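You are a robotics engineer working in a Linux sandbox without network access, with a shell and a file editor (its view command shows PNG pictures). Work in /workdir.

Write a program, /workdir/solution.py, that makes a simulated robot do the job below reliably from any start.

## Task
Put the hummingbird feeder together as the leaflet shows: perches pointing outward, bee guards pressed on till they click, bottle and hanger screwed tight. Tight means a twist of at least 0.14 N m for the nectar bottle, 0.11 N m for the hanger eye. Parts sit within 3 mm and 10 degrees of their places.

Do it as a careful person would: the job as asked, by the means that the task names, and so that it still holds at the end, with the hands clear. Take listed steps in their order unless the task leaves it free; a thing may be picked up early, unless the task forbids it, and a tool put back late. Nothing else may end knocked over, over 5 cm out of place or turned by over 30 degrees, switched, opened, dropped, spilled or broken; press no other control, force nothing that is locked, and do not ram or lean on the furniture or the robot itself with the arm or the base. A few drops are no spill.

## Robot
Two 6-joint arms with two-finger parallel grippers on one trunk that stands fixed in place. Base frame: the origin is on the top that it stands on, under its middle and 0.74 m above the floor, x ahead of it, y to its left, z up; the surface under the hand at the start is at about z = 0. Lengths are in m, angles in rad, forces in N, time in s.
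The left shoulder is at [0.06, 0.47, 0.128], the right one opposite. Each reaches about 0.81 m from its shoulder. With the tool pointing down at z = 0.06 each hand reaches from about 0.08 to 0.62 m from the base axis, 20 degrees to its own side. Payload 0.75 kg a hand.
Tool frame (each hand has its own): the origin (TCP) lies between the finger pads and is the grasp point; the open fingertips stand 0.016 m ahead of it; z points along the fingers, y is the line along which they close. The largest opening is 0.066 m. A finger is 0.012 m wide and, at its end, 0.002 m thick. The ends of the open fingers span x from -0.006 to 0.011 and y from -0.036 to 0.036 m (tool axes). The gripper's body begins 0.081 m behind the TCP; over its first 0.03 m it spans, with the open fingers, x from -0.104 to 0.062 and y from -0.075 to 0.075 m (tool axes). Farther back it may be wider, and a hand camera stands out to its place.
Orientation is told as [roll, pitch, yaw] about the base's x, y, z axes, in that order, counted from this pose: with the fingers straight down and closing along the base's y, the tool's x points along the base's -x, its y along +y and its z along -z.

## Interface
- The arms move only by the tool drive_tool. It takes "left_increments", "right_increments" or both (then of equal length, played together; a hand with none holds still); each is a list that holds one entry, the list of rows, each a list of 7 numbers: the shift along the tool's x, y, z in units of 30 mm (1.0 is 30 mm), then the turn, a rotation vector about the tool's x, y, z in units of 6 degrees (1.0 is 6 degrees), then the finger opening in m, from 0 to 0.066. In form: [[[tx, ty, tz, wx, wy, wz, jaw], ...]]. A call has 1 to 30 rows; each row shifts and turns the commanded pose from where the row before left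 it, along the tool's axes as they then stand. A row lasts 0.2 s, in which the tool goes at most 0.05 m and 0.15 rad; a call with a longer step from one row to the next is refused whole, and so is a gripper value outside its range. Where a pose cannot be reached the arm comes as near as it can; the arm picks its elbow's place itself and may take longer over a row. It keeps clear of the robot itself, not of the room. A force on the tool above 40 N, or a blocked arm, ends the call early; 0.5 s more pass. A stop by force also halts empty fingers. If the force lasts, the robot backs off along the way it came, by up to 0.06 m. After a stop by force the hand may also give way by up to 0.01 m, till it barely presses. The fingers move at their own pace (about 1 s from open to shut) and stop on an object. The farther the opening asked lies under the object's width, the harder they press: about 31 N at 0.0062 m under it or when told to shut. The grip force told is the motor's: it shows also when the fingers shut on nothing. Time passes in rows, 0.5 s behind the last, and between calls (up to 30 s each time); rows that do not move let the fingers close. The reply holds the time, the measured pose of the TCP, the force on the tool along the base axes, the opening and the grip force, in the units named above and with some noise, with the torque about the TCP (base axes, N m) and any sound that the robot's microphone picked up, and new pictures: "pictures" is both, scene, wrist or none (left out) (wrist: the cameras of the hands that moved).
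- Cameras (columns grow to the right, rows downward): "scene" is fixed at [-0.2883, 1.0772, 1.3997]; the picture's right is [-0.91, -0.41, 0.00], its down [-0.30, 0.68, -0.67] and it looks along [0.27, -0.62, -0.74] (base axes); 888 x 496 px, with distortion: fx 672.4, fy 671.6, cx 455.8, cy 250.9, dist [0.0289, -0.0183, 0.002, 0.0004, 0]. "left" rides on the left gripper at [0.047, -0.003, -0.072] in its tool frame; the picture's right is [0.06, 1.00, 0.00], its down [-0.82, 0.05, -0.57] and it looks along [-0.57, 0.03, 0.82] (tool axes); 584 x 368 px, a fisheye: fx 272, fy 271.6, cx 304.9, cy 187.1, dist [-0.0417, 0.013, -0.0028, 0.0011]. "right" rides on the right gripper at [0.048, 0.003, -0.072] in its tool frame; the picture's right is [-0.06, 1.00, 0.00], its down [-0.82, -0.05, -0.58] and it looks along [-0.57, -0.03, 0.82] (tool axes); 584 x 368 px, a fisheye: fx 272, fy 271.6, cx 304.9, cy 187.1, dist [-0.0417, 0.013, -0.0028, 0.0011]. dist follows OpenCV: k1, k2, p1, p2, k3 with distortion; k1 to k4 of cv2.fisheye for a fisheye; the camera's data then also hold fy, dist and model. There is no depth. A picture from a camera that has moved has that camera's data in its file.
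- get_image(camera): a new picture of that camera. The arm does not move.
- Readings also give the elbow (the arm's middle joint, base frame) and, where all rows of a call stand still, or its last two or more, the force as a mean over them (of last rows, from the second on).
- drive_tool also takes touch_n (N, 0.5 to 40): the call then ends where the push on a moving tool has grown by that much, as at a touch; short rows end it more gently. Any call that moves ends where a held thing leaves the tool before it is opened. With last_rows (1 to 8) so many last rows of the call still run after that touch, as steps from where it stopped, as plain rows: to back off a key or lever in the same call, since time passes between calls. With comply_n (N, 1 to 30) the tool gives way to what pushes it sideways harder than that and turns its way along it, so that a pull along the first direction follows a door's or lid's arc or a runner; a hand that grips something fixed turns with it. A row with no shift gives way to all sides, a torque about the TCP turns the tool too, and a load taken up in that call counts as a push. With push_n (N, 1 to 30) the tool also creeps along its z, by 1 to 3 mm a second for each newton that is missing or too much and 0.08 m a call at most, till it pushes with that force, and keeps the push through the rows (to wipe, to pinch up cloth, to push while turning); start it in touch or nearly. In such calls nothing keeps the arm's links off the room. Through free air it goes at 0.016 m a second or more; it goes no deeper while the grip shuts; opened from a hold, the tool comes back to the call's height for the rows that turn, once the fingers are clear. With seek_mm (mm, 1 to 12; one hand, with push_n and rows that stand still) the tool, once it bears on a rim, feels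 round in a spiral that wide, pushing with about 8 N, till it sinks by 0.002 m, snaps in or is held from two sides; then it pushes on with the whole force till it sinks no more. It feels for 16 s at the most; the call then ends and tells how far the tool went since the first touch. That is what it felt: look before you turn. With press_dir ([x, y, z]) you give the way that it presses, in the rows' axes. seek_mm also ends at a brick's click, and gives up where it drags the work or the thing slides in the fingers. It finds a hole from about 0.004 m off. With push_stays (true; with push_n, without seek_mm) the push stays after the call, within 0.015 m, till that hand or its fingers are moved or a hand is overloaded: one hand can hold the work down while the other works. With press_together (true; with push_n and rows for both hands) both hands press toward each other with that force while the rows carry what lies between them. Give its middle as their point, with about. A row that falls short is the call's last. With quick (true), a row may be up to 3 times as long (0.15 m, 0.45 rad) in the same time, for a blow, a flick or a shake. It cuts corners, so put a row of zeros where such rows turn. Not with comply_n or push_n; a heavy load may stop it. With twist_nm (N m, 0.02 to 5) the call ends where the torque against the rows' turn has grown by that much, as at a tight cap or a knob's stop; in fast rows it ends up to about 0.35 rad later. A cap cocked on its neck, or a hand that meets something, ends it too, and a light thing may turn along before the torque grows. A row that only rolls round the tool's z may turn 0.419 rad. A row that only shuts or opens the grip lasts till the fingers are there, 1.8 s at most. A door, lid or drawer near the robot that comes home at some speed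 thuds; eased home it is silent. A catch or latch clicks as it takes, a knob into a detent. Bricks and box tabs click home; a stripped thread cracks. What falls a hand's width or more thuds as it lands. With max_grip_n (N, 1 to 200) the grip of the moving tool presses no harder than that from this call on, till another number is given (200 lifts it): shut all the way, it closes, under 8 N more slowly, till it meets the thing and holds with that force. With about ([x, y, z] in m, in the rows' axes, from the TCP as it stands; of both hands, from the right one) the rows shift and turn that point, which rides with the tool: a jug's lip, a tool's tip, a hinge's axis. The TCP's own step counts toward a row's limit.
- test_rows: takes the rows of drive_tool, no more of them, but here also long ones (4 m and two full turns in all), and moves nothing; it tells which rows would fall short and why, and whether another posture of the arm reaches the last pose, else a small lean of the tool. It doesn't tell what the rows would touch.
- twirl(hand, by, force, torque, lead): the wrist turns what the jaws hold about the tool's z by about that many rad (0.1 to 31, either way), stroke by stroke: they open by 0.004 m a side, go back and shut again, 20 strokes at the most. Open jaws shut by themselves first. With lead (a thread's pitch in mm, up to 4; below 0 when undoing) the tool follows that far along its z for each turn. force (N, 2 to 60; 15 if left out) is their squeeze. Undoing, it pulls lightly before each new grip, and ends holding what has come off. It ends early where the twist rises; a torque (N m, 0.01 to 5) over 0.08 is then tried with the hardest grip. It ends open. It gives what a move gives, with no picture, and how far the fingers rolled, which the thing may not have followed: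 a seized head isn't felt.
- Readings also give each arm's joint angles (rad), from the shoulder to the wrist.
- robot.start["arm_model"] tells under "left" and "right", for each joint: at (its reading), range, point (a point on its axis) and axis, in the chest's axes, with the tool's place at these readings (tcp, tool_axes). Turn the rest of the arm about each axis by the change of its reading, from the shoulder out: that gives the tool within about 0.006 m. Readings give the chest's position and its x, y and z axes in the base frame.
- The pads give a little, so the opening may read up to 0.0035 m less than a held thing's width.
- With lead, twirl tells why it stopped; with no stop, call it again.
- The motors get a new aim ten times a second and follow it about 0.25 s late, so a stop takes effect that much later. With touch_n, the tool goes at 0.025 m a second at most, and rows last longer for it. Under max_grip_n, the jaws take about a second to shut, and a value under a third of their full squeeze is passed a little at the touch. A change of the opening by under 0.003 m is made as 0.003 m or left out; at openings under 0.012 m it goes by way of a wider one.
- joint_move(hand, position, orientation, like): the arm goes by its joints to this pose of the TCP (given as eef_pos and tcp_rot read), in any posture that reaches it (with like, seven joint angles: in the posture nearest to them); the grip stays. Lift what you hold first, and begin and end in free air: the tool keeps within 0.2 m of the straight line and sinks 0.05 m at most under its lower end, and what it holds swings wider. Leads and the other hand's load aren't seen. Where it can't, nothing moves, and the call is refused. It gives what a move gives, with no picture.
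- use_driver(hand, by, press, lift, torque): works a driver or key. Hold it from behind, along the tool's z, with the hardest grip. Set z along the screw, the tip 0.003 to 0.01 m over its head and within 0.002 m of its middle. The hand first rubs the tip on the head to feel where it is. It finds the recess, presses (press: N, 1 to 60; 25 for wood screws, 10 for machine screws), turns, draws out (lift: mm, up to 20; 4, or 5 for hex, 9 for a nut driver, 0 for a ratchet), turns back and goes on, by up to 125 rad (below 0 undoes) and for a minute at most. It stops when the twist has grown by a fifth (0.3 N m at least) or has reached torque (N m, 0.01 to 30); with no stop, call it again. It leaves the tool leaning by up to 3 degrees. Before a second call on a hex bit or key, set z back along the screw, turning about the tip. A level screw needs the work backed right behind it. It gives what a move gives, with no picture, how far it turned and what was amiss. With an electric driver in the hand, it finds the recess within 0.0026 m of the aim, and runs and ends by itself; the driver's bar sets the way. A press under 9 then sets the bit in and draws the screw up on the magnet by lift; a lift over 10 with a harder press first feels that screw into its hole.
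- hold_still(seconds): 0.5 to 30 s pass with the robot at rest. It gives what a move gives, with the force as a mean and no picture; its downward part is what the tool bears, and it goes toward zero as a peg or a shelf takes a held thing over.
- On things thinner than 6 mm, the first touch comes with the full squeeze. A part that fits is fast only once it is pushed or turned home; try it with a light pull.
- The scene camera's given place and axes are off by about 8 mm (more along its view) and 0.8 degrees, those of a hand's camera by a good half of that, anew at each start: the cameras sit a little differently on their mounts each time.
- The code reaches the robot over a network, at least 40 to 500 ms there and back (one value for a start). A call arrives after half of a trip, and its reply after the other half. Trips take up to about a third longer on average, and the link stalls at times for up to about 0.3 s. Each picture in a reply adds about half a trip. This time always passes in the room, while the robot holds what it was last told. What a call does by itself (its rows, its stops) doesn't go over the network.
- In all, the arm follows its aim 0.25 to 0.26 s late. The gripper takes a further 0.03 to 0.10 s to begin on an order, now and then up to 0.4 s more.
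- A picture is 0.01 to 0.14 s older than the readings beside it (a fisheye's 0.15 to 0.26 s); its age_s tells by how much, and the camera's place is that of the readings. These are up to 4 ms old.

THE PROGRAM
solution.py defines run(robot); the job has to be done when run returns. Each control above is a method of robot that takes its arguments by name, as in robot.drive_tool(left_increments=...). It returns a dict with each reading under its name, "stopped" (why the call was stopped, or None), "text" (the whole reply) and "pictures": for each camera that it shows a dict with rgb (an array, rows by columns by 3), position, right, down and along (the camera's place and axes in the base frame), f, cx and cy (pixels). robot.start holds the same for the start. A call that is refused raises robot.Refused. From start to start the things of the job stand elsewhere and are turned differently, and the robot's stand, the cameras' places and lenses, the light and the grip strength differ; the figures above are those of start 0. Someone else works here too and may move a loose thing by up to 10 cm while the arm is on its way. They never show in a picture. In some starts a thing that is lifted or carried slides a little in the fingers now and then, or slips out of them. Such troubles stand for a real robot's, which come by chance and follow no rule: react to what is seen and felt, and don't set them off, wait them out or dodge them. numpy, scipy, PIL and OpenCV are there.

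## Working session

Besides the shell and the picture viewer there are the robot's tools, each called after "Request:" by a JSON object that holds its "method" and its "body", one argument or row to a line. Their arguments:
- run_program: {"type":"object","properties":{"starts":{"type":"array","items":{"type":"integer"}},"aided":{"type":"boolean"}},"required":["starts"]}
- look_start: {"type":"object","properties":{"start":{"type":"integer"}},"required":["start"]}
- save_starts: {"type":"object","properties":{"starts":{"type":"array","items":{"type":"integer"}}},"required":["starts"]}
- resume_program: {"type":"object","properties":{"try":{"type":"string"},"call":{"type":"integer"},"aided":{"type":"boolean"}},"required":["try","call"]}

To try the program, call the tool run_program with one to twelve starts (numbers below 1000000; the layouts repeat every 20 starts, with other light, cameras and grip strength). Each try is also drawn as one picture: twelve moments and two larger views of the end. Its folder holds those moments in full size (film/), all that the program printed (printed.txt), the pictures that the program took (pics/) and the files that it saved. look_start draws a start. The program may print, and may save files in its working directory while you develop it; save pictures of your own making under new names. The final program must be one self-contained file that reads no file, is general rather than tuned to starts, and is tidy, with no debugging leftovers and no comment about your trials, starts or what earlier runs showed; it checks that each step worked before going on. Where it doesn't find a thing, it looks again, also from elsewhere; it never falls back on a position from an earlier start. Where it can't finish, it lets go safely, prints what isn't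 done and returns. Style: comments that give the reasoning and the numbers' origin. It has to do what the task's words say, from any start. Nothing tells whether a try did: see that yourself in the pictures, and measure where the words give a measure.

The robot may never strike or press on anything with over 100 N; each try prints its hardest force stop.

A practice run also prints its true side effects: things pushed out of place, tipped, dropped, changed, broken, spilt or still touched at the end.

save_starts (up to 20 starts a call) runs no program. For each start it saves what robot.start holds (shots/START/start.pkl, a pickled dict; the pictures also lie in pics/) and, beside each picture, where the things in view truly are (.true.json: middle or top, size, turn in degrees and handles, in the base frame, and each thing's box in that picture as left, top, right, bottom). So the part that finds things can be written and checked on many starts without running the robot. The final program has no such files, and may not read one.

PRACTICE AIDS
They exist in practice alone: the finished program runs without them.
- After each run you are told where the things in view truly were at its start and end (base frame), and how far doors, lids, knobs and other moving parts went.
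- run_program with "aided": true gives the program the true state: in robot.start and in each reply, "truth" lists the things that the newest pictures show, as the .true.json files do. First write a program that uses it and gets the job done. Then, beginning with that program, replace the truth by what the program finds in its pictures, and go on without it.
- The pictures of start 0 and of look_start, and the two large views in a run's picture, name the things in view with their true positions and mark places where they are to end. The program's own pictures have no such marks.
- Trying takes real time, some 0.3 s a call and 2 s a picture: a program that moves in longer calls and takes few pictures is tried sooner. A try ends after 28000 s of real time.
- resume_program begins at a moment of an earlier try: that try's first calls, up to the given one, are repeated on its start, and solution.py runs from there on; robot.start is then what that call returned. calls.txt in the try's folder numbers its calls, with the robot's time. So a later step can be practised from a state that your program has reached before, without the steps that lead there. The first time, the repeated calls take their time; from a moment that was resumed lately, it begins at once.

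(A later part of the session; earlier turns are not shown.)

View /workdir/pics/a.png

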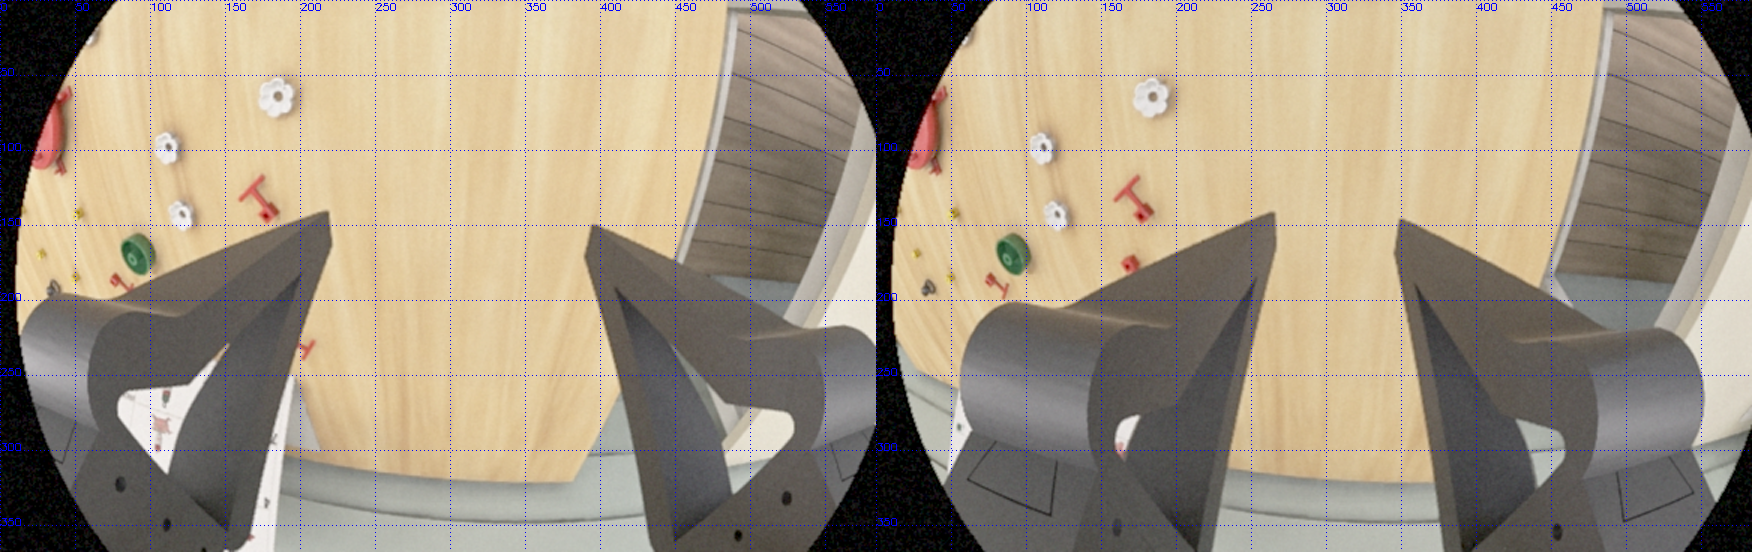

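```bash
cd /workdir; ls dev runs runs/006* | head -150
```

```text
dev:
ba.py
geo_basin.py
kin.py
mont.py
t1.py
t2.py
t3.py
t4.py
t5.py
t6.py
vis0.py
x0.py
x1.py

runs:
002_start0
003_start0
004_start7
005_start11
006_start11
006_start14
006_start2
006_start37

runs/006_start11:
calls.txt
film
film.png
jaw_left_0.0.pkl
jaw_left_0.015.pkl
jaw_left_0.03.pkl
jaw_left_0.045.pkl
jaw_left_0.066.pkl
jaw_right_0.0.pkl
jaw_right_0.015.pkl
jaw_right_0.03.pkl
jaw_right_0.045.pkl
jaw_right_0.066.pkl
log.pkl
pics
printed.txt
snap_000_left.pkl
snap_001_left.pkl
snap_002_left.pkl
snap_003_left.pkl
snap_004_left.pkl
snap_005_left.pkl
snap_006_left.pkl
snap_007_left.pkl
snap_008_left.pkl
snap_009_left.pkl
snap_010_left.pkl
snap_011_left.pkl
snap_012_left.pkl
snap_013_left.pkl
snap_014_left.pkl
snap_015_left.pkl
snap_016_left.pkl
snap_017_left.pkl
snap_018_left.pkl
snap_019_left.pkl
snap_020_left.pkl
snap_021_left.pkl
snap_022_left.pkl
snap_023_left.pkl
snap_024_left.pkl
snap_025_left.pkl
snap_026_left.pkl
snap_027_left.pkl
snap_028_right.pkl
snap_029_right.pkl
snap_030_right.pkl
snap_031_right.pkl
snap_032_right.pkl
snap_033_right.pkl
snap_034_right.pkl
snap_035_right.pkl
snap_036_right.pkl
snap_037_right.pkl
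snap_038_right.pkl
snap_039_right.pkl
snap_040_right.pkl
snap_041_right.pkl
snap_042_right.pkl
snap_043_right.pkl
snap_044_right.pkl
snap_045_right.pkl
snap_046_right.pkl
snap_047_right.pkl
snap_048_right.pkl
snap_049_right.pkl
snap_050_right.pkl
snap_051_right.pkl
snap_052_right.pkl
snap_053_right.pkl
snap_054_right.pkl
snap_055_right.pkl
solution.py

runs/006_start14:
calls.txt
film
film.png
jaw_left_0.0.pkl
jaw_left_0.015.pkl
jaw_left_0.03.pkl
jaw_left_0.045.pkl
jaw_left_0.066.pkl
jaw_right_0.0.pkl
jaw_right_0.015.pkl
jaw_right_0.03.pkl
jaw_right_0.045.pkl
jaw_right_0.066.pkl
log.pkl
pics
printed.txt
snap_000_left.pkl
snap_001_left.pkl
snap_002_left.pkl
snap_003_left.pkl
snap_004_left.pkl
snap_005_left.pkl
snap_006_left.pkl
snap_007_left.pkl
snap_008_left.pkl
snap_009_left.pkl
snap_010_left.pkl
snap_011_left.pkl
snap_012_left.pkl
snap_013_left.pkl
snap_014_left.pkl
snap_015_left.pkl
snap_016_left.pkl
snap_017_left.pkl
snap_018_left.pkl
snap_019_left.pkl
snap_020_left.pkl
snap_021_left.pkl
snap_022_left.pkl
snap_023_left.pkl
snap_024_left.pkl
snap_025_left.pkl
snap_026_left.pkl
snap_027_left.pkl
snap_028_right.pkl
snap_029_right.pkl
snap_030_right.pkl
snap_031_right.pkl
snap_032_right.pkl
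```

```bash
cd /workdir; cat dev/kin.py dev/x1.py; cat dev/vis0.py
```

```text
import numpy as np, pickle, os, sys, time
from scipy.spatial.transform import Rotation as Rot
R0=np.diag([-1.,1.,-1.])
def rpy2R(r): return Rot.from_euler('xyz',r).as_matrix()@R0
def R2rpy(R): return Rot.from_matrix(R@R0).as_euler('xyz')
def Rx(a): c,s=np.cos(a),np.sin(a); return np.array([[1,0,0],[0,c,-s],[0,s,c]])
def Ry(a): c,s=np.cos(a),np.sin(a); return np.array([[c,0,s],[0,1,0],[-s,0,c]])
def Rz(a): c,s=np.cos(a),np.sin(a); return np.array([[c,-s,0],[s,c,0],[0,0,1]])
def ori(yaw=0,pitch=0,roll=0): return rpy2R(np.radians([roll,pitch,yaw]))
SG={'left':-1,'right':1}
L1=np.hypot(0.3,0.06);A1=np.arctan2(0.06,0.3);L2=0.3;L3=0.19968
def shoulder(h): return np.array([0.06,-0.47*SG[h],0.1281])
def fk(h,q):
    s=SG[h]
    R=Rz(s*q[0])@Ry(q[1]); p=shoulder(h)+R@np.array([0.06,0,0.3])
    R=R@Ry(q[2]); p=p+R@np.array([0,0,L2])
    R=R@Rz(s*q[3])@Ry(q[4])@Rz(s*q[5])
    return p+R[:,2]*L3,R
def ik(h,p,R):
    s=SG[h]; w=p-R[:,2]*L3-shoulder(h)
    q0=np.arctan2(w[1],w[0]); r=np.hypot(w[0],w[1]); d=np.linalg.norm(w)
    c=(d*d-L1*L1-L2*L2)/(2*L1*L2)
    if abs(c)>1: return None
    e=np.arccos(c)
    q1=np.arctan2(r,w[2])-np.arctan2(L2*np.sin(e),L1+L2*c)-A1
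    q2=e+A1
    M=(Rz(q0)@Ry(q1+q2)).T@R
    q4=np.arccos(np.clip(M[2,2],-1,1)); q3=np.arctan2(M[1,2],M[0,2]); q5=np.arctan2(M[2,1],-M[2,0])
    return np.array([s*q0,q1,q2,s*q3,q4,s*q5])
def q6(r,h): a=r[h+'_joint angles']; return np.array(a[:2]+a[3:])
def jac(h,q):
    p,R=fk(h,q); J=np.zeros((6,6))
    for k in range(6):
        p1,R1=fk(h,q+np.eye(6)[k]*1e-6); J[:3,k]=(p1-p)/1e-6; J[3:,k]=Rot.from_matrix(R1@R.T).as_rotvec()/1e-6
    return J
CAM_P=np.array([0.047,0,-0.071]); CAM_Z=np.array([-0.574,0,0.819])
class X:
    def __init__(s,robot):
        s.r=robot; s.last=robot.start; s.log=[]; s.n=0
        s.jaw={h:0.066 for h in SG}
        s.cmd={h:s.pose(h) for h in SG}
    def pose(s,h): return np.array(s.last[h+'_eef_pos']),rpy2R(s.last[h+'_tcp_rot'])
    def rows(s,h,poses,jaw):
        p,R=s.cmd[h]; out=[]
        for p1,R1 in poses:
            out.append([float(v) for v in list(R.T@(p1-p)/0.03)+list(Rot.from_matrix(R.T@R1).as_rotvec()/np.radians(6))+[jaw]])
            p,R=p1,R1
        s.cmd[h]=(p,R)
        return out
    def call(s,name,**k):
        s.last=getattr(s.r,name)(**k); s.log.append((name,k,{a:b for a,b in s.last.items() if a!='pictures'},{h:s.cmd[h] for h in SG})); return s.last
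    def play(s,h,poses,jaw=None,**k):
        if jaw is not None: s.jaw[h]=jaw
        for i in range(0,len(poses),30):
            r=s.call('drive_tool',**{h+'_increments':[s.rows(h,poses[i:i+30],s.jaw[h])]},**k)
            if r['stopped'] or 'out of reach' in r['text']:
                print('STOP',r['stopped'],[l for l in r['text'].split('\n') if 'reach' in l]); s.cmd[h]=s.pose(h); break
        return r
    def line(s,h,p1,R1=None,jaw=None,step=0.025,ang=0.12,hold=0,**k):
        p0,Ra=s.cmd[h]; p1=np.array(p1,float); R1=Ra if R1 is None else R1
        rv=Rot.from_matrix(Ra.T@R1).as_rotvec()
        n=max(1,int(np.ceil(max(np.linalg.norm(p1-p0)/step,np.linalg.norm(rv)/ang))))
        poses=[(p0+(p1-p0)*t,Ra@Rot.from_rotvec(rv*t).as_matrix()) for t in np.arange(1,n+1)/n]
        return s.play(h,poses+[poses[-1]]*hold,jaw,**k)
    def jmove(s,h,p1,R1,jaw=None,hold=0,**k):
        qa=ik(h,*s.cmd[h]); qb=ik(h,np.array(p1,float),R1)
        if qb is None or abs(qb[5])>3.0 or qb[4]>2.19 or abs(qb[3])>2: print('no ik',qb); return None
        for n in range(1,200):
            poses=[fk(h,qa+(qb-qa)*t) for t in np.arange(0,n+1)/n]
            if all(np.linalg.norm(a[0]-b[0])<0.03 and Rot.from_matrix(a[1].T@b[1]).magnitude()<0.14 for a,b in zip(poses,poses[1:])): break
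        return s.play(h,poses[1:]+[poses[-1]]*hold,jaw,**k)
    def snap(s,h,tag):
        r=s.call('get_image',camera=h)
        pickle.dump(r,open(f'snap_{s.n:03d}_{tag}.pkl','wb')); s.n+=1
        return r
    def view(s,h,tgt,yaw,pitch,dist,tag,zs=0.16):
        R=ori(yaw,-pitch); p=np.array(tgt)-dist*R@CAM_Z-R@CAM_P
        q=ik(h,p,R)
        if q is None or abs(q[5])>3.0 or q[4]>2.19 or q[2]<0.35 or abs(q[3])>2: print('skip',tag); return
        c=s.cmd[h][0]
        s.line(h,[c[0],c[1],max(c[2],zs)])
        if s.jmove(h,[p[0],p[1],max(p[2],zs)],R) is None: return
        s.line(h,p,R,hold=2); s.show(h,tag+str(p.round(4))); s.snap(h,tag)
    def show(s,h,tag=''):
        l=s.last
        print(tag,'t',l['time_s'],l[h+'_eef_pos'],l[h+'_tcp_rot'],'F',l[h+'_wrist_force'],l[h+'_wrist_torque'],'op',l[h+'_opening'],l[h+'_grip_force'],l['stopped'])
    def save(s): pickle.dump(s.log,open('log.pkl','wb'))
def things(robot):
    T={}
    for t in robot.start['truth']: T.setdefault(t['name'],[]).append(t)
    return T
import cv2
from scipy.ndimage import map_coordinates
def T_(R=None,p=None):
    T=np.eye(4)
    if R is not None: T[:3,:3]=R
    if p is not None: T[:3,3]=p
    return T
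def inv(T): return T_(T[:3,:3].T,-T[:3,:3].T@T[:3,3])
def app(T,X): return X@T[:3,:3].T+T[:3,3]
def twist(x): return T_(Rot.from_rotvec(x[3:]).as_matrix(),x[:3])
def untwist(T): return np.r_[T[:3,3],Rot.from_matrix(T[:3,:3]).as_rotvec()]
class Pic:
    def __init__(s,p):
        s.rgb=p['rgb']; s.f=np.array([p['f'],p['fy']]); s.c=np.array([p['cx'],p['cy']]); s.k=np.array(p['dist'])
        U,_,V=np.linalg.svd(np.array([p['right'],p['down'],p['along']]).T)
        s.T=T_(U@V,p['position']); s.im=s.rgb.astype(np.float32)
    def project(s,X):
        r=np.hypot(X[...,0],X[...,1])+1e-12; t=np.arctan2(r,X[...,2]); t2=t*t; k=s.k
        d=t*(1+t2*(k[0]+t2*(k[1]+t2*(k[2]+t2*k[3]))))
        return X[...,:2]*(d/r)[...,None]*s.f+s.c
    def rays(s,uv):
        m=(np.asarray(uv,float)-s.c)/s.f; d=np.hypot(m[...,0],m[...,1])+1e-12; t=d.copy(); k=s.k
        for _ in range(6):
            t2=t*t; t=d/(1+t2*(k[0]+t2*(k[1]+t2*(k[2]+t2*k[3]))))
        return np.concatenate([m*(np.sin(t)/d)[...,None],np.cos(t)[...,None]],-1)
    def sample(s,uv):
        uv=uv.astype(np.float32)
        return cv2.remap(s.im,uv[...,0],uv[...,1],cv2.INTER_CUBIC,borderMode=cv2.BORDER_REPLICATE)
def lathe(profile,n,T=None,scale=(1,1),radial=None,colour=0):
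    """profile (r,z) in mm, anticlockwise in the (r,z) plane"""
    pr=np.array(profile,float)*1e-3
    a=(np.arange(n)+0.5)*2*np.pi/n
    r=pr[:,:1]*np.ones(n)*(np.sqrt(2) if n==4 else 1+ (np.pi/n)**2/3)
    if radial is not None: r=r*radial(pr,a)
    V=np.stack([r*np.cos(a)*scale[0],r*np.sin(a)*scale[1],pr[:,1:]*np.ones(n)],-1).reshape(-1,3)
    if T is not None: V=app(T,V)
    i,j=np.meshgrid(np.arange(len(pr)-1),np.arange(n),indexing='ij'); i=i.ravel(); j=j.ravel(); j1=(j+1)%n
    Q=np.stack([i*n+j,i*n+j1,(i+1)*n+j1,(i+1)*n+j],1)
    m=i>0
    E=np.vstack([np.stack([Q[:,0],Q[:,3],i*n+j,i*n+(j-1)%n],1),np.stack([Q[:,0],Q[:,1],i*n+j,(i-1)*n+j],1)[m]])
    return V,Q,E,colour
class Mesh:
    def __init__(s,solids):
        V,Q,E,C,S=[],[],[],[],[];nv=nq=0
        for k,(v,q,e,c) in enumerate(solids):
            V.append(v);Q.append(q+nv);E.append(e+[nv,nv,nq,nq]);C.append(np.full(len(q),c));S.append(np.full(len(q),k));nv+=len(v);nq+=len(q)
        s.V,s.Q,s.E,s.C,s.S=np.vstack(V),np.vstack(Q),np.vstack(E),np.concatenate(C),np.concatenate(S)
        P=s.V[s.Q]; N=np.cross(P[:,2]-P[:,0],P[:,3]-P[:,1]); s.N=N/(np.linalg.norm(N,axis=1,keepdims=True)+1e-18); s.M=P.mean(1)
        n1,n2=s.N[s.E[:,2]],s.N[s.E[:,3]]
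        s.sharp=(n1*n2).sum(1)<0.6
        s.convex=((s.M[s.E[:,3]]-s.M[s.E[:,2]])*(n2-n1)).sum(1)>0
    def cast(s,T,D):
        """nearest face hit by the camera rays D (camera frame); T = object in camera"""
        V=app(T,s.V); N=s.N@T[:3,:3].T; M=app(T,s.M); off=(N*M).sum(1)
        F=np.nonzero((off<0)&(V[s.Q][...,2].min(1)>0.004))[0]
        U=(V[:,:2]/np.maximum(V[:,2:],1e-4))[s.Q[F]]; lo,hi=U.min(1),U.max(1); u=D[:,:2]/D[:,2:]
        i,j=np.nonzero((u[:,:1]>=lo[:,0])&(u[:,:1]<=hi[:,0])&(u[:,1:]>=lo[:,1])&(u[:,1:]<=hi[:,1]))
        a=U[j]-u[i,None]; b=np.roll(a,-1,1)
        ok=(a[...,0]*b[...,1]-a[...,1]*b[...,0]<=1e-12).all(1)
        i,f=i[ok],F[j[ok]]
        t=off[f]/(N[f]*D[i]).sum(1); o=np.argsort(-t)
        depth=np.full(len(D),np.inf); face=np.full(len(D),-1)
        depth[i[o]]=t[o]; face[i[o]]=f[o]
        return depth,face
    def outline(s,pic,T,spacing=3.):
        C=inv(T)[:3,3]; front=((C-s.M)*s.N).sum(1)>0
        f1,f2=front[s.E[:,2]],front[s.E[:,3]]
        e=np.nonzero(((f1!=f2)&s.convex)|(f1&f2&s.sharp))[0]
        A,B=app(T,s.V[s.E[e,0]]),app(T,s.V[s.E[e,1]])
        L=np.linalg.norm(pic.project(A)-pic.project(B),axis=1)*((A[:,2]>0.01)&(B[:,2]>0.01)); cum=np.cumsum(L)
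        at=np.arange(spacing/2,cum[-1],spacing); k=np.searchsorted(cum,at); t=(1-(cum[k]-at)/L[k])[:,None]
        X=A[k]+t*(B[k]-A[k]); uv=pic.project(X); tg=pic.project(X+0.01*(B[k]-A[k]))-uv
        nrm=tg[:,::-1]*[1,-1]/np.linalg.norm(tg,axis=1,keepdims=True)
        e=e[k]; sil=f1[e]!=f2[e]
        fr=np.where(f1[e],s.E[e,2],s.E[e,3])
        inward=pic.project(X+0.05*(app(T,s.M[fr])-X))-uv
        nrm*=np.where((inward*nrm).sum(1)>0,-1,1)[:,None]
        d=np.linalg.norm(X,axis=1); depth,_=s.cast(T,X/d[:,None])
        H,W=pic.rgb.shape[:2]
        ok=(depth>d-0.0012)&(uv[:,0]>3)&(uv[:,0]<W-4)&(uv[:,1]>3)&(uv[:,1]<H-4)
        return dict(e=e[ok],t=t[ok],uv=uv[ok],n=nrm[ok],sil=sil[ok],X=app(inv(T),X[ok]),face=fr[ok])
def draw(pic,items,c=None,w=584,h=368,sc=2):
    c=(292,184) if c is None else c
    M=np.array([[-sc,0,w*sc/2+sc*c[0]],[0,-sc,h*sc/2+sc*c[1]]],float)
    im=cv2.warpAffine(pic.rgb,M,(int(w*sc),int(h*sc)),flags=cv2.INTER_CUBIC)
    for uv,col in items:
        for p in uv@M[:,:2].T+M[:,2]: cv2.circle(im,(int(p[0]*16),int(p[1]*16)),12,col,-1,cv2.LINE_AA,4)
    return im
from scipy.ndimage import gaussian_filter1d
def edges(pic,uv,n,L,K=4,floor=2.5):
    s=np.arange(-L-3,L+3.01,0.5); tg=n[:,::-1]*[1,-1]
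    pr=sum(pic.sample(uv[:,None]+n[:,None]*s[:,None]+tg[:,None]*a) for a in(-1,0,1))/3
    g=gaussian_filter1d(pr,1.3,axis=1,order=1)*2
    mag=np.linalg.norm(g*[0.7,1,0.6],axis=2)
    c=mag[:,6:-6]; pk=(c>mag[:,5:-7])&(c>=mag[:,7:-5])&(c>floor)
    sc=np.where(pk,c,0); j=np.argsort(-sc,1)[:,:K]; i=np.arange(len(uv))[:,None]; st=sc[i,j]; j=j+6
    a,b,c=mag[i,j-1],mag[i,j],mag[i,j+1]
    off=s[j]+0.25*(a-c)/np.minimum(a-2*b+c,-1e-6)
    return np.where(st>0,off,1e3),st,pr[i,j-4],pr[i,j+4]
def is_red(c): return (c[...,0]>1.75*c[...,1])&(c[...,0]>40)
def is_dark(c): return (c.max(-1)<75)&(c[...,0]<1.6*c[...,1]+6)
```

```bash
cd /workdir; cat dev/ba.py dev/mont.py dev/t2.py dev/t4.py dev/t5.py dev/t6.py
```

```text
def points(m,o): E=m.E[o['e']]; return m.V[E[:,0]]*(1-o['t'])+m.V[E[:,1]]*o['t']
def measure(m,pic,T,L,gate,spacing=3.):
    o=m.outline(pic,T,spacing)
    off,st,ci,co=edges(pic,o['uv'],o['n'],L)
    o['outer']=o['sil']&(m.cast(T,pic.rays(o['uv']+1.0*o['n']))[1]<0)
    ok=gate(o,ci,co,st)&(st>0.3*st.max(1,keepdims=True)*(L<5))
    o['off']=np.where(ok,off,1e3); o['st']=st
    return o
def pick(o,d):
    r=d[:,None]-o['off']; k=np.abs(r).argmin(1); i=np.arange(len(r)); return r[i,k],o['st'][i,k]
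def ba(build,P,free,pics,Ts,gate,sched=(12,8,5,3,3,2,2,2),start=3,prior=None,sp=2.5):
    P=dict(P);Ts=list(Ts)
    for it,L in enumerate(sched):
        m=build(P); O=[measure(m,p,T,L,gate,sp) for p,T in zip(pics,Ts)]
        fr=free if it>=start else []
        for inner in range(4):
            m=build(P); ms=[build({**P,k:P[k]+0.02}) for k in fr]
            n=len(fr)+6*len(pics); H=np.zeros((n,n)); b=np.zeros(n); rs=[]
            for v,(p,T,o) in enumerate(zip(pics,Ts,O)):
                X=points(m,o); f=lambda X,T:((p.project(app(T,X))-o['uv'])*o['n']).sum(1)
                d=f(X,T); r,st=pick(o,d); J=np.zeros((len(r),n))
                for k,mm in enumerate(ms): J[:,k]=(f(points(mm,o),T)-d)/0.02
                for k in range(6): J[:,len(fr)+6*v+k]=(f(X,T@twist(np.eye(6)[k]*1e-5))-d)/1e-5
                c=max(0.5,L/3); w=np.minimum(st/15,1)/(1+(r/c)**2)**2*(np.abs(r)<50); r=np.where(w>0,r,0)
                H+=J.T@(J*w[:,None]); b+=J.T@(w*r); rs.append(r[w>0]); o['r']=r;o['w']=w
            H[np.arange(n),np.arange(n)]+=np.r_[np.full(len(fr),3.),np.tile([1e3]*3+[30]*3,len(pics))]
            x=-np.linalg.solve(H,b)
            for k,kk in enumerate(fr): P[kk]+=x[k]
            Ts=[T@twist(x[len(fr)+6*v:][:6]) for v,T in enumerate(Ts)]
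        print(it,L,[round(float(np.median(np.abs(r))),2) for r in rs])
    return P,Ts,O
def shift_search(m,pic,T,mask,rng=45):
    """turn the camera so that the outer outline lies on the mask's border"""
    dt=np.minimum(cv2.distanceTransform(1-cv2.morphologyEx(mask.astype(np.uint8),cv2.MORPH_GRADIENT,np.ones((2,2))),cv2.DIST_L2,3),8)
    o=m.outline(pic,T,5); out=o['sil']&(m.cast(T,pic.rays(o['uv']+o['n']))[1]<0); uv=o['uv'][out]; c=uv.mean(0); best=(1e9,)
    for s in(0.85,0.9,0.95,1,1.05,1.1,1.16):
      for a in (-0.1,0,0.1):
        q=(uv-c)@Rz(a)[:2,:2].T*s+c
        g=np.stack(np.meshgrid(*[np.arange(-rng,rng+1,2)]*2),-1).reshape(-1,1,2); z=np.round(q+g).astype(int)
        e=dt[z[...,1].clip(0,367),z[...,0].clip(0,583)].mean(1); k=e.argmin()
        if e[k]<best[0]: best=(e[k],q+g[k])
    X=o['X'][out]
    from scipy.optimize import least_squares
    x=least_squares(lambda x:np.r_[(pic.project(app(T@twist(x),X))-best[1]).ravel(),x[3:]*50],np.zeros(6)).x
    return T@twist(x)
def show(pics,Ts,O,out,w=300,h=240,sc=2,cols=3):
    ims=[]
    for p,T,o in zip(pics,Ts,O):
        g=(o['w']>0.05)&(np.abs(o['r'])<0.7)
        ims.append(draw(p,[(o['uv'][g],(0,255,0)),(o['uv'][~g],(0,80,255))],(o['uv'].max(0)+o['uv'].min(0))/2,w,h,sc))
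    mont(ims,cols,out)
import cv2,numpy as np,pickle,glob,sys,os
def load(f):
    r=pickle.load(open(f,'rb')); p=list(r['pictures'].values())[0]; return r,p
def mont(ims,cols,out,labels=None):
    H=max(i.shape[0] for i in ims);W=max(i.shape[1] for i in ims)
    t=[]
    for k,i in enumerate(ims):
        a=np.zeros((H,W,3),np.uint8); a[:i.shape[0],:i.shape[1]]=i
        if labels: cv2.putText(a,str(labels[k]),(3,14),0,0.5,(0,0,255),1,cv2.LINE_AA)
        t.append(a)
    while len(t)%cols: t.append(t[0]*0)
    cv2.imwrite(out,np.vstack([np.hstack(t[i:i+cols]) for i in range(0,len(t),cols)])[:,:,::-1])
def crop(im,c,w,h,s):
    M=np.array([[-s,0,w*s/2+s*c[0]],[0,-s,h*s/2+s*c[1]]],float)
    return cv2.warpAffine(im,M,(int(w*s),int(h*s)),flags=cv2.INTER_CUBIC)
__name__='x'; exec(open('/workdir/dev/geo_basin.py').read()); exec(open('/workdir/dev/ba.py').read())
P.update(R=67,zR=20,r1=66.2,z1=24,r2=65,z2=26.5,r3=63.8,z3=28,r4=65.6,z4=13,r5=61,z5=6,r6=54,zt=28,cr=19.5,ci=16.5,cz=46,pr=46,po=4.5,pt=3,pi=2,pz=40,pc=38,gr=79.3,gw=3,gt=2.3,gz=16,gc=15,tw=7.8,tz=4)
def gate(o,ci,co,st):
    return np.where(o['outer'][:,None],is_red(ci)&~is_red(co)&~is_dark(co),(is_red(ci)|is_red(co))&(~(is_dark(ci)|is_dark(co))|~o['sil'][:,None]))
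def fit(m,pic,T,sched=(8,5,3,2,2)):
    for L in sched:
        o=measure(m,pic,T,L,gate,2.5); X=o['X']
        for inner in range(4):
            f=lambda T:((pic.project(app(T,X))-o['uv'])*o['n']).sum(1)
            d=f(T); r,st=pick(o,d); J=np.stack([(f(T@twist(e*1e-5))-d)/1e-5 for e in np.eye(6)],1)
            c=max(0.5,L/3); w=np.minimum(st/15,1)/(1+(r/c)**2)**2*(np.abs(r)<50); r=np.where(w>0,r,0)
            T=T@twist(-np.linalg.solve(J.T@(J*w[:,None])+np.diag([1e3]*3+[30]*3),J.T@(w*r)))
    o['r']=r;o['w']=w
    return T,o
if 1:
  fs=sorted(glob.glob('/workdir/runs/004_start7/snap*')); m=basin(P)
  B=T_(Rz(np.radians(5)),[0.195,0.129,0]); out=[]; h='right'
  pic=Pic(load(fs[0])[1]); T=shift_search(m,pic,inv(pic.T)@B,is_red(pic.im)); T,o=fit(m,pic,T,(12,12,8,8,5,5,3,3)); Bs=pic.T@T
  show([pic],[T],[o],'/workdir/pics/a.png',cols=1)
  for f in fs:
    r,p=load(f); pic=Pic(p); T,o=fit(m,pic,inv(pic.T)@Bs); Bs=pic.T@T
    Tt=T_(rpy2R(r[h+'_tcp_rot']),r[h+'_eef_pos']); 
    out.append((q6(r,h),Tt,inv(Tt)@pic.T,B@inv(T),(np.abs(o['r'])<0.7).mean()))
  pickle.dump(out,open('/workdir/pics/j4.pkl','wb'))
src=open('/workdir/dev/t2.py').read().split('if 1:')[0]; exec(src)
P=dict(r0=53,r1=57,r2=61,r3=64,r4=66,r5=67,r6=66.5,r7=65.3,r8=63.8,zt=28,cr=19.5,ci=16.5,cz=46,cb=25,pr=46,po=4.5,pt=3,pi=2,pz=40,pc=38,gr=79.3,gw=3,gt=2.3,gz=16,gc=15,tw=7.8,tz=4,tl=88)
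def basin(P):
    g=type('o',(),P)
    S=[lathe([(0,0),(g.r0,0),(g.r1,3),(g.r2,7),(g.r3,11),(g.r4,15),(g.r5,19),(g.r6,22.5),(g.r7,25.5),(g.r8,g.zt),(g.cr,g.zt),(g.cr,g.cz),(g.ci,g.cz),(g.ci,g.cb),(0,g.cb)],64)]
    for k in range(4):
        A=T_(Rz(k*np.pi/2))
        S.append(lathe([(g.po+1,g.zt+0.01),(g.po,g.zt+0.01),(g.po,g.pc),(g.pt,g.pz),(g.pi,g.pz),(g.pi,g.zt),(0,g.zt)],16,A@T_(p=[g.pr*1e-3,0,0])))
        S.append(lathe([(g.gw+1,g.tz+0.01),(g.gw,g.tz+0.01),(g.gw,g.gc),(g.gt,g.gz),(0,g.gz)],4,A@T_(p=[g.gr*1e-3,0,0])))
        S.append(lathe([(0,0),(1,0),(1,g.tz),(0,g.tz)],4,A@T_(p=[(g.tl+40)/2*1e-3,0,0]),scale=((g.tl-40)/2,g.tw)))
    return Mesh(S)
out=pickle.load(open('/workdir/pics/b6.pkl','rb'))
out.sort(key=lambda o:np.linalg.norm(o[3][:3,3])); out=out[:100:2]
pics=[Pic(load(o[0])[1]) for o in out]; Ts=[o[3] for o in out]
import io,contextlib
with contextlib.redirect_stdout(io.StringIO()):
    P,Ts,O=ba(basin,P,[k for k in P if k not in('tl','cz')],pics,Ts,gate,(3,3,2,2,1.5,1.5),1)
print({k:round(float(v),2) for k,v in P.items()})
for df in (0.99,1,1.01):
    for p in pics: p.f=np.array([272,271.6])*df
    with contextlib.redirect_stdout(io.StringIO()):
        P2,T2,O2=ba(basin,P,[k for k in P if k not in('tl','cz')],pics[::2],Ts[::2],gate,(2,2,1.5),1)
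    print(df,np.mean([np.mean(np.minimum(np.abs(o['r'])+(o['w']==0),0.7)) for o in O2]))
for p in pics: p.f=np.array([272,271.6])
pickle.dump(P,open('/workdir/pics/Pbasin.pkl','wb'))
show(pics[:12:3],Ts[:12:3],O[:12:3],'/workdir/pics/a.png',300,200,3,2)
exec(open('/workdir/dev/t4.py').read().split('out=pickle')[0])
P=dict(r0=53,r1=57,r2=60,r3=63,r4=65.7,r5=66.6,r6=66.4,r7=65.2,r8=63.9,zt=28,cr=19.45,ci=16.55,cz=46,cb=24.7,pr=46,po=4.55,pt=3,pi=1.85,pz=40,pc=38.8,gr=79,gw=2.9,gt=1.9,gz=17.2,gc=15.1,tw=7.8,tz=4.5,tl=87.8)
def is_red(c): return (c[...,0]>1.3*c[...,1])&(c[...,0]-c[...,1]>3*(c[...,1]-c[...,2])+10)
m=basin(P); D=[]
for f,h,s,T,B in pickle.load(open('/workdir/pics/b6.pkl','rb')):
    r,p=load(f); pic=Pic(p); T,o=fit(m,pic,T,(3,2,1.5))
    X=o['X']; ff=lambda T:((pic.project(app(T,X))-o['uv'])*o['n']).sum(1); d=ff(T)
    J=np.stack([(ff(T@twist(e*1e-5))-d)/1e-5 for e in np.eye(6)],1); H=J.T@(J*o['w'][:,None])
    D.append(dict(f=f,run=f.split('/')[-2],h=h,T=T,B=B,H=H,q=q6(r,h),Tt=T_(rpy2R(r[h+'_tcp_rot']),r[h+'_eef_pos']),C=pic.T,F=r[h+'_wrist_force']))
pickle.dump(D,open('/workdir/pics/D6.pkl','wb'))
for f in('kin','mont','vis0'): exec(open(f'/workdir/dev/{f}.py').read())
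np.set_printoptions(precision=1,suppress=True,linewidth=200)
from scipy.optimize import least_squares
D=pickle.load(open('/workdir/pics/D6.pkl','rb'))
def grav(h,q):
    # torque of point masses at elbow, wrist and hand
    def U(q):
        p,R=fk(h,q); w=p-R[:,2]*L3; e=(Ry(q[1])@np.array([0.06,0,0.3]))[2]
        return 9.81*(1.0*e+0.6*w[2]+0.8*(w+R[:,2]*0.08-R[:,0]*0.01)[2])
    return np.array([(U(q+e*1e-5)-U(q))/1e-5 for e in np.eye(6)])
for d in D: d['g']=grav(d['h'],d['q'])
def models(name):
    if name=='off': return 6,lambda x,d:x[:6]
    if name=='grav': return 10,lambda x,d:x[:6]+np.r_[0,x[6:10],0]*d['g']
    if name=='gs': return 12,lambda x,d:x[:6]+np.r_[0,x[6:10],0]*d['g']+np.r_[0,0,0,x[10:12],0]*np.tanh(d['g']/0.05)
    if name=='sin': return 18,lambda x,d:x[:6]+x[6:12]*np.sin(d['q'])+x[12:18]*np.cos(d['q'])
    if name=='lin': return 16,lambda x,d:x[:6]+np.r_[0,x[6:10],0]*d['g']+x[10:16]*d['q']
if __name__=='__main__':
  for run in sorted({d['run'] for d in D}):
    for h in SG:
        S=[d for d in D if d['run']==run and d['h']==h]; X=T_(); X=inv(S[0]['Tt'])@S[0]['C']
        for name in ('off','grav','gs','sin','lin'):
            n,fn=models(name)
            def E(x,d): return untwist(inv(d['T'])@inv(T_(*fk(h,d['q']+fn(x[9:],d))[::-1])@twist(x[:6])@X)@d['B']@twist([x[6],x[7],0,0,0,x[8]]))
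            def res(x): return np.concatenate([np.linalg.cholesky(np.linalg.inv(np.linalg.inv(d['H'])*4+np.diag([4e-4]*3+[2e-3]*3)**2)).T@E(x,d) for d in S]+[x[:6]/np.r_[[.004]*3,[.008]*3],x[6:9]/[4e-4,4e-4,5e-3],x[9:]/0.1])
            s=least_squares(res,np.zeros(9+n),loss='soft_l1'); e=np.array([E(s.x,d) for d in S])
            print(run,h,name,int(s.cost),np.median(np.abs(e),0)*1000, *((s.x[:6]*1000,s.x[9:]*1000) if name in('grav','gs') else ()))
```

```bash
cd /workdir; ls runs/003_start0 | head -100; ls pics | head -50; cat start0/pics/000_scene.true.json 2>/dev/null | head -30; cat runs/006_start11/solution.py | sed -n '/^def run/,$p'
```

```text
calls.txt
film
film.png
log.pkl
pics
printed.txt
snap_000_perch_0_-30.pkl
snap_001_perch_0_0.pkl
snap_002_perch_-45_25.pkl
snap_003_perch_-100_25.pkl
snap_004_flower_-40_-30.pkl
snap_005_flower_-40_0.pkl
snap_006_flower_-45_30.pkl
snap_007_open.pkl
snap_008_half.pkl
snap_009_shut.pkl
snap_010_basin_60_-30.pkl
snap_011_basin_60_0.pkl
snap_012_basin_60_30.pkl
snap_013_basin_105_30.pkl
snap_014_basin_15_30.pkl
snap_015_basin_-30_0.pkl
snap_016_guard_50_-30.pkl
snap_017_guard_50_30.pkl
snap_018_moat_40_0.pkl
snap_019_moat_40_25.pkl
snap_020_bottle_80_-30.pkl
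snap_021_bottle_0_20.pkl
snap_022_bottle_80_0.pkl
snap_023_eye_60_-30.pkl
snap_024_eye_130_0.pkl
snap_025_eye_0_0.pkl
snap_026_eye_-60_0.pkl
solution.py
D6.pkl
Pbasin.pkl
a.png
b.png
b6.pkl
j4.pkl
scenes0.png
scenes12.png
scenes16.png
scenes4.png
scenes8.png
def run(robot):
    x=X(robot); rng=np.random.default_rng(int(abs(robot.start['left_eef_pos'][1])*1e4))
    T=things(robot); B=np.array(T['feeder basin'][0]['centre'])
    park={'left':[0.25,0.5,0.25],'right':[0.25,-0.5,0.25]}
    for h in SG: x.jmove(h,park[h],ori())
    for h in SG:
        s=SG[h]; n=0
        while n<28:
            if n%2:
                d=rng.uniform(0.15,0.22); yaw=rng.uniform(-180,180); R=ori(yaw,rng.uniform(-30,30),rng.uniform(-15,15))
                p=B+rng.normal(size=3)*[0.015,0.015,0]-d*R@CAM_Z-R@CAM_P
            else:
                p=np.array([rng.uniform(0.12,0.45),-s*rng.uniform(-0.05,0.5),rng.uniform(0.09,0.25)])
                if np.linalg.norm((p-B)[:2])<0.08: continue
                yaw=np.degrees(np.arctan2(*(B-p)[1::-1]))+rng.uniform(-25,25); R=ori(yaw,rng.uniform(-30,10),rng.uniform(-15,15))
            q=ik(h,p,R)
            if q is None or p[2]<0.08 or p[0]<0.13 or p[0]>0.46 or abs(q[5])>2.9 or q[4]>2.1 or q[4]<0.8 or q[2]<0.5 or q[2]>2.4 or abs(q[3])>1: continue
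            q1=ik(h,p+[0,0,0.03],R)
            if q1 is None: continue
            c=x.cmd[h][0]
            if c[2]<0.13: x.line(h,c+[0,0,0.03])
            x.jmove(h,p+[0,0,0.03],R); r=x.line(h,p,R,hold=1,pictures='wrist')
            if 'pictures' in r and h in r['pictures']:
                pickle.dump(r,open(f'snap_{x.n:03d}_{h}.pkl','wb')); x.n+=1
                for t in r['truth']:
                    if t['name']=='feeder basin': B=np.array(t['centre'])
            n+=1
        x.line(h,x.cmd[h][0]+[0,0,0.03]); x.jmove(h,park[h],ori())
        for jaw in (0.066,0.045,0.03,0.015,0.0):
            r=x.line(h,x.cmd[h][0],jaw=jaw,hold=4,pictures='wrist'); pickle.dump(r,open(f'jaw_{h}_{jaw}.pkl','wb'))
        x.line(h,x.cmd[h][0],jaw=0.066)
    x.save()
```

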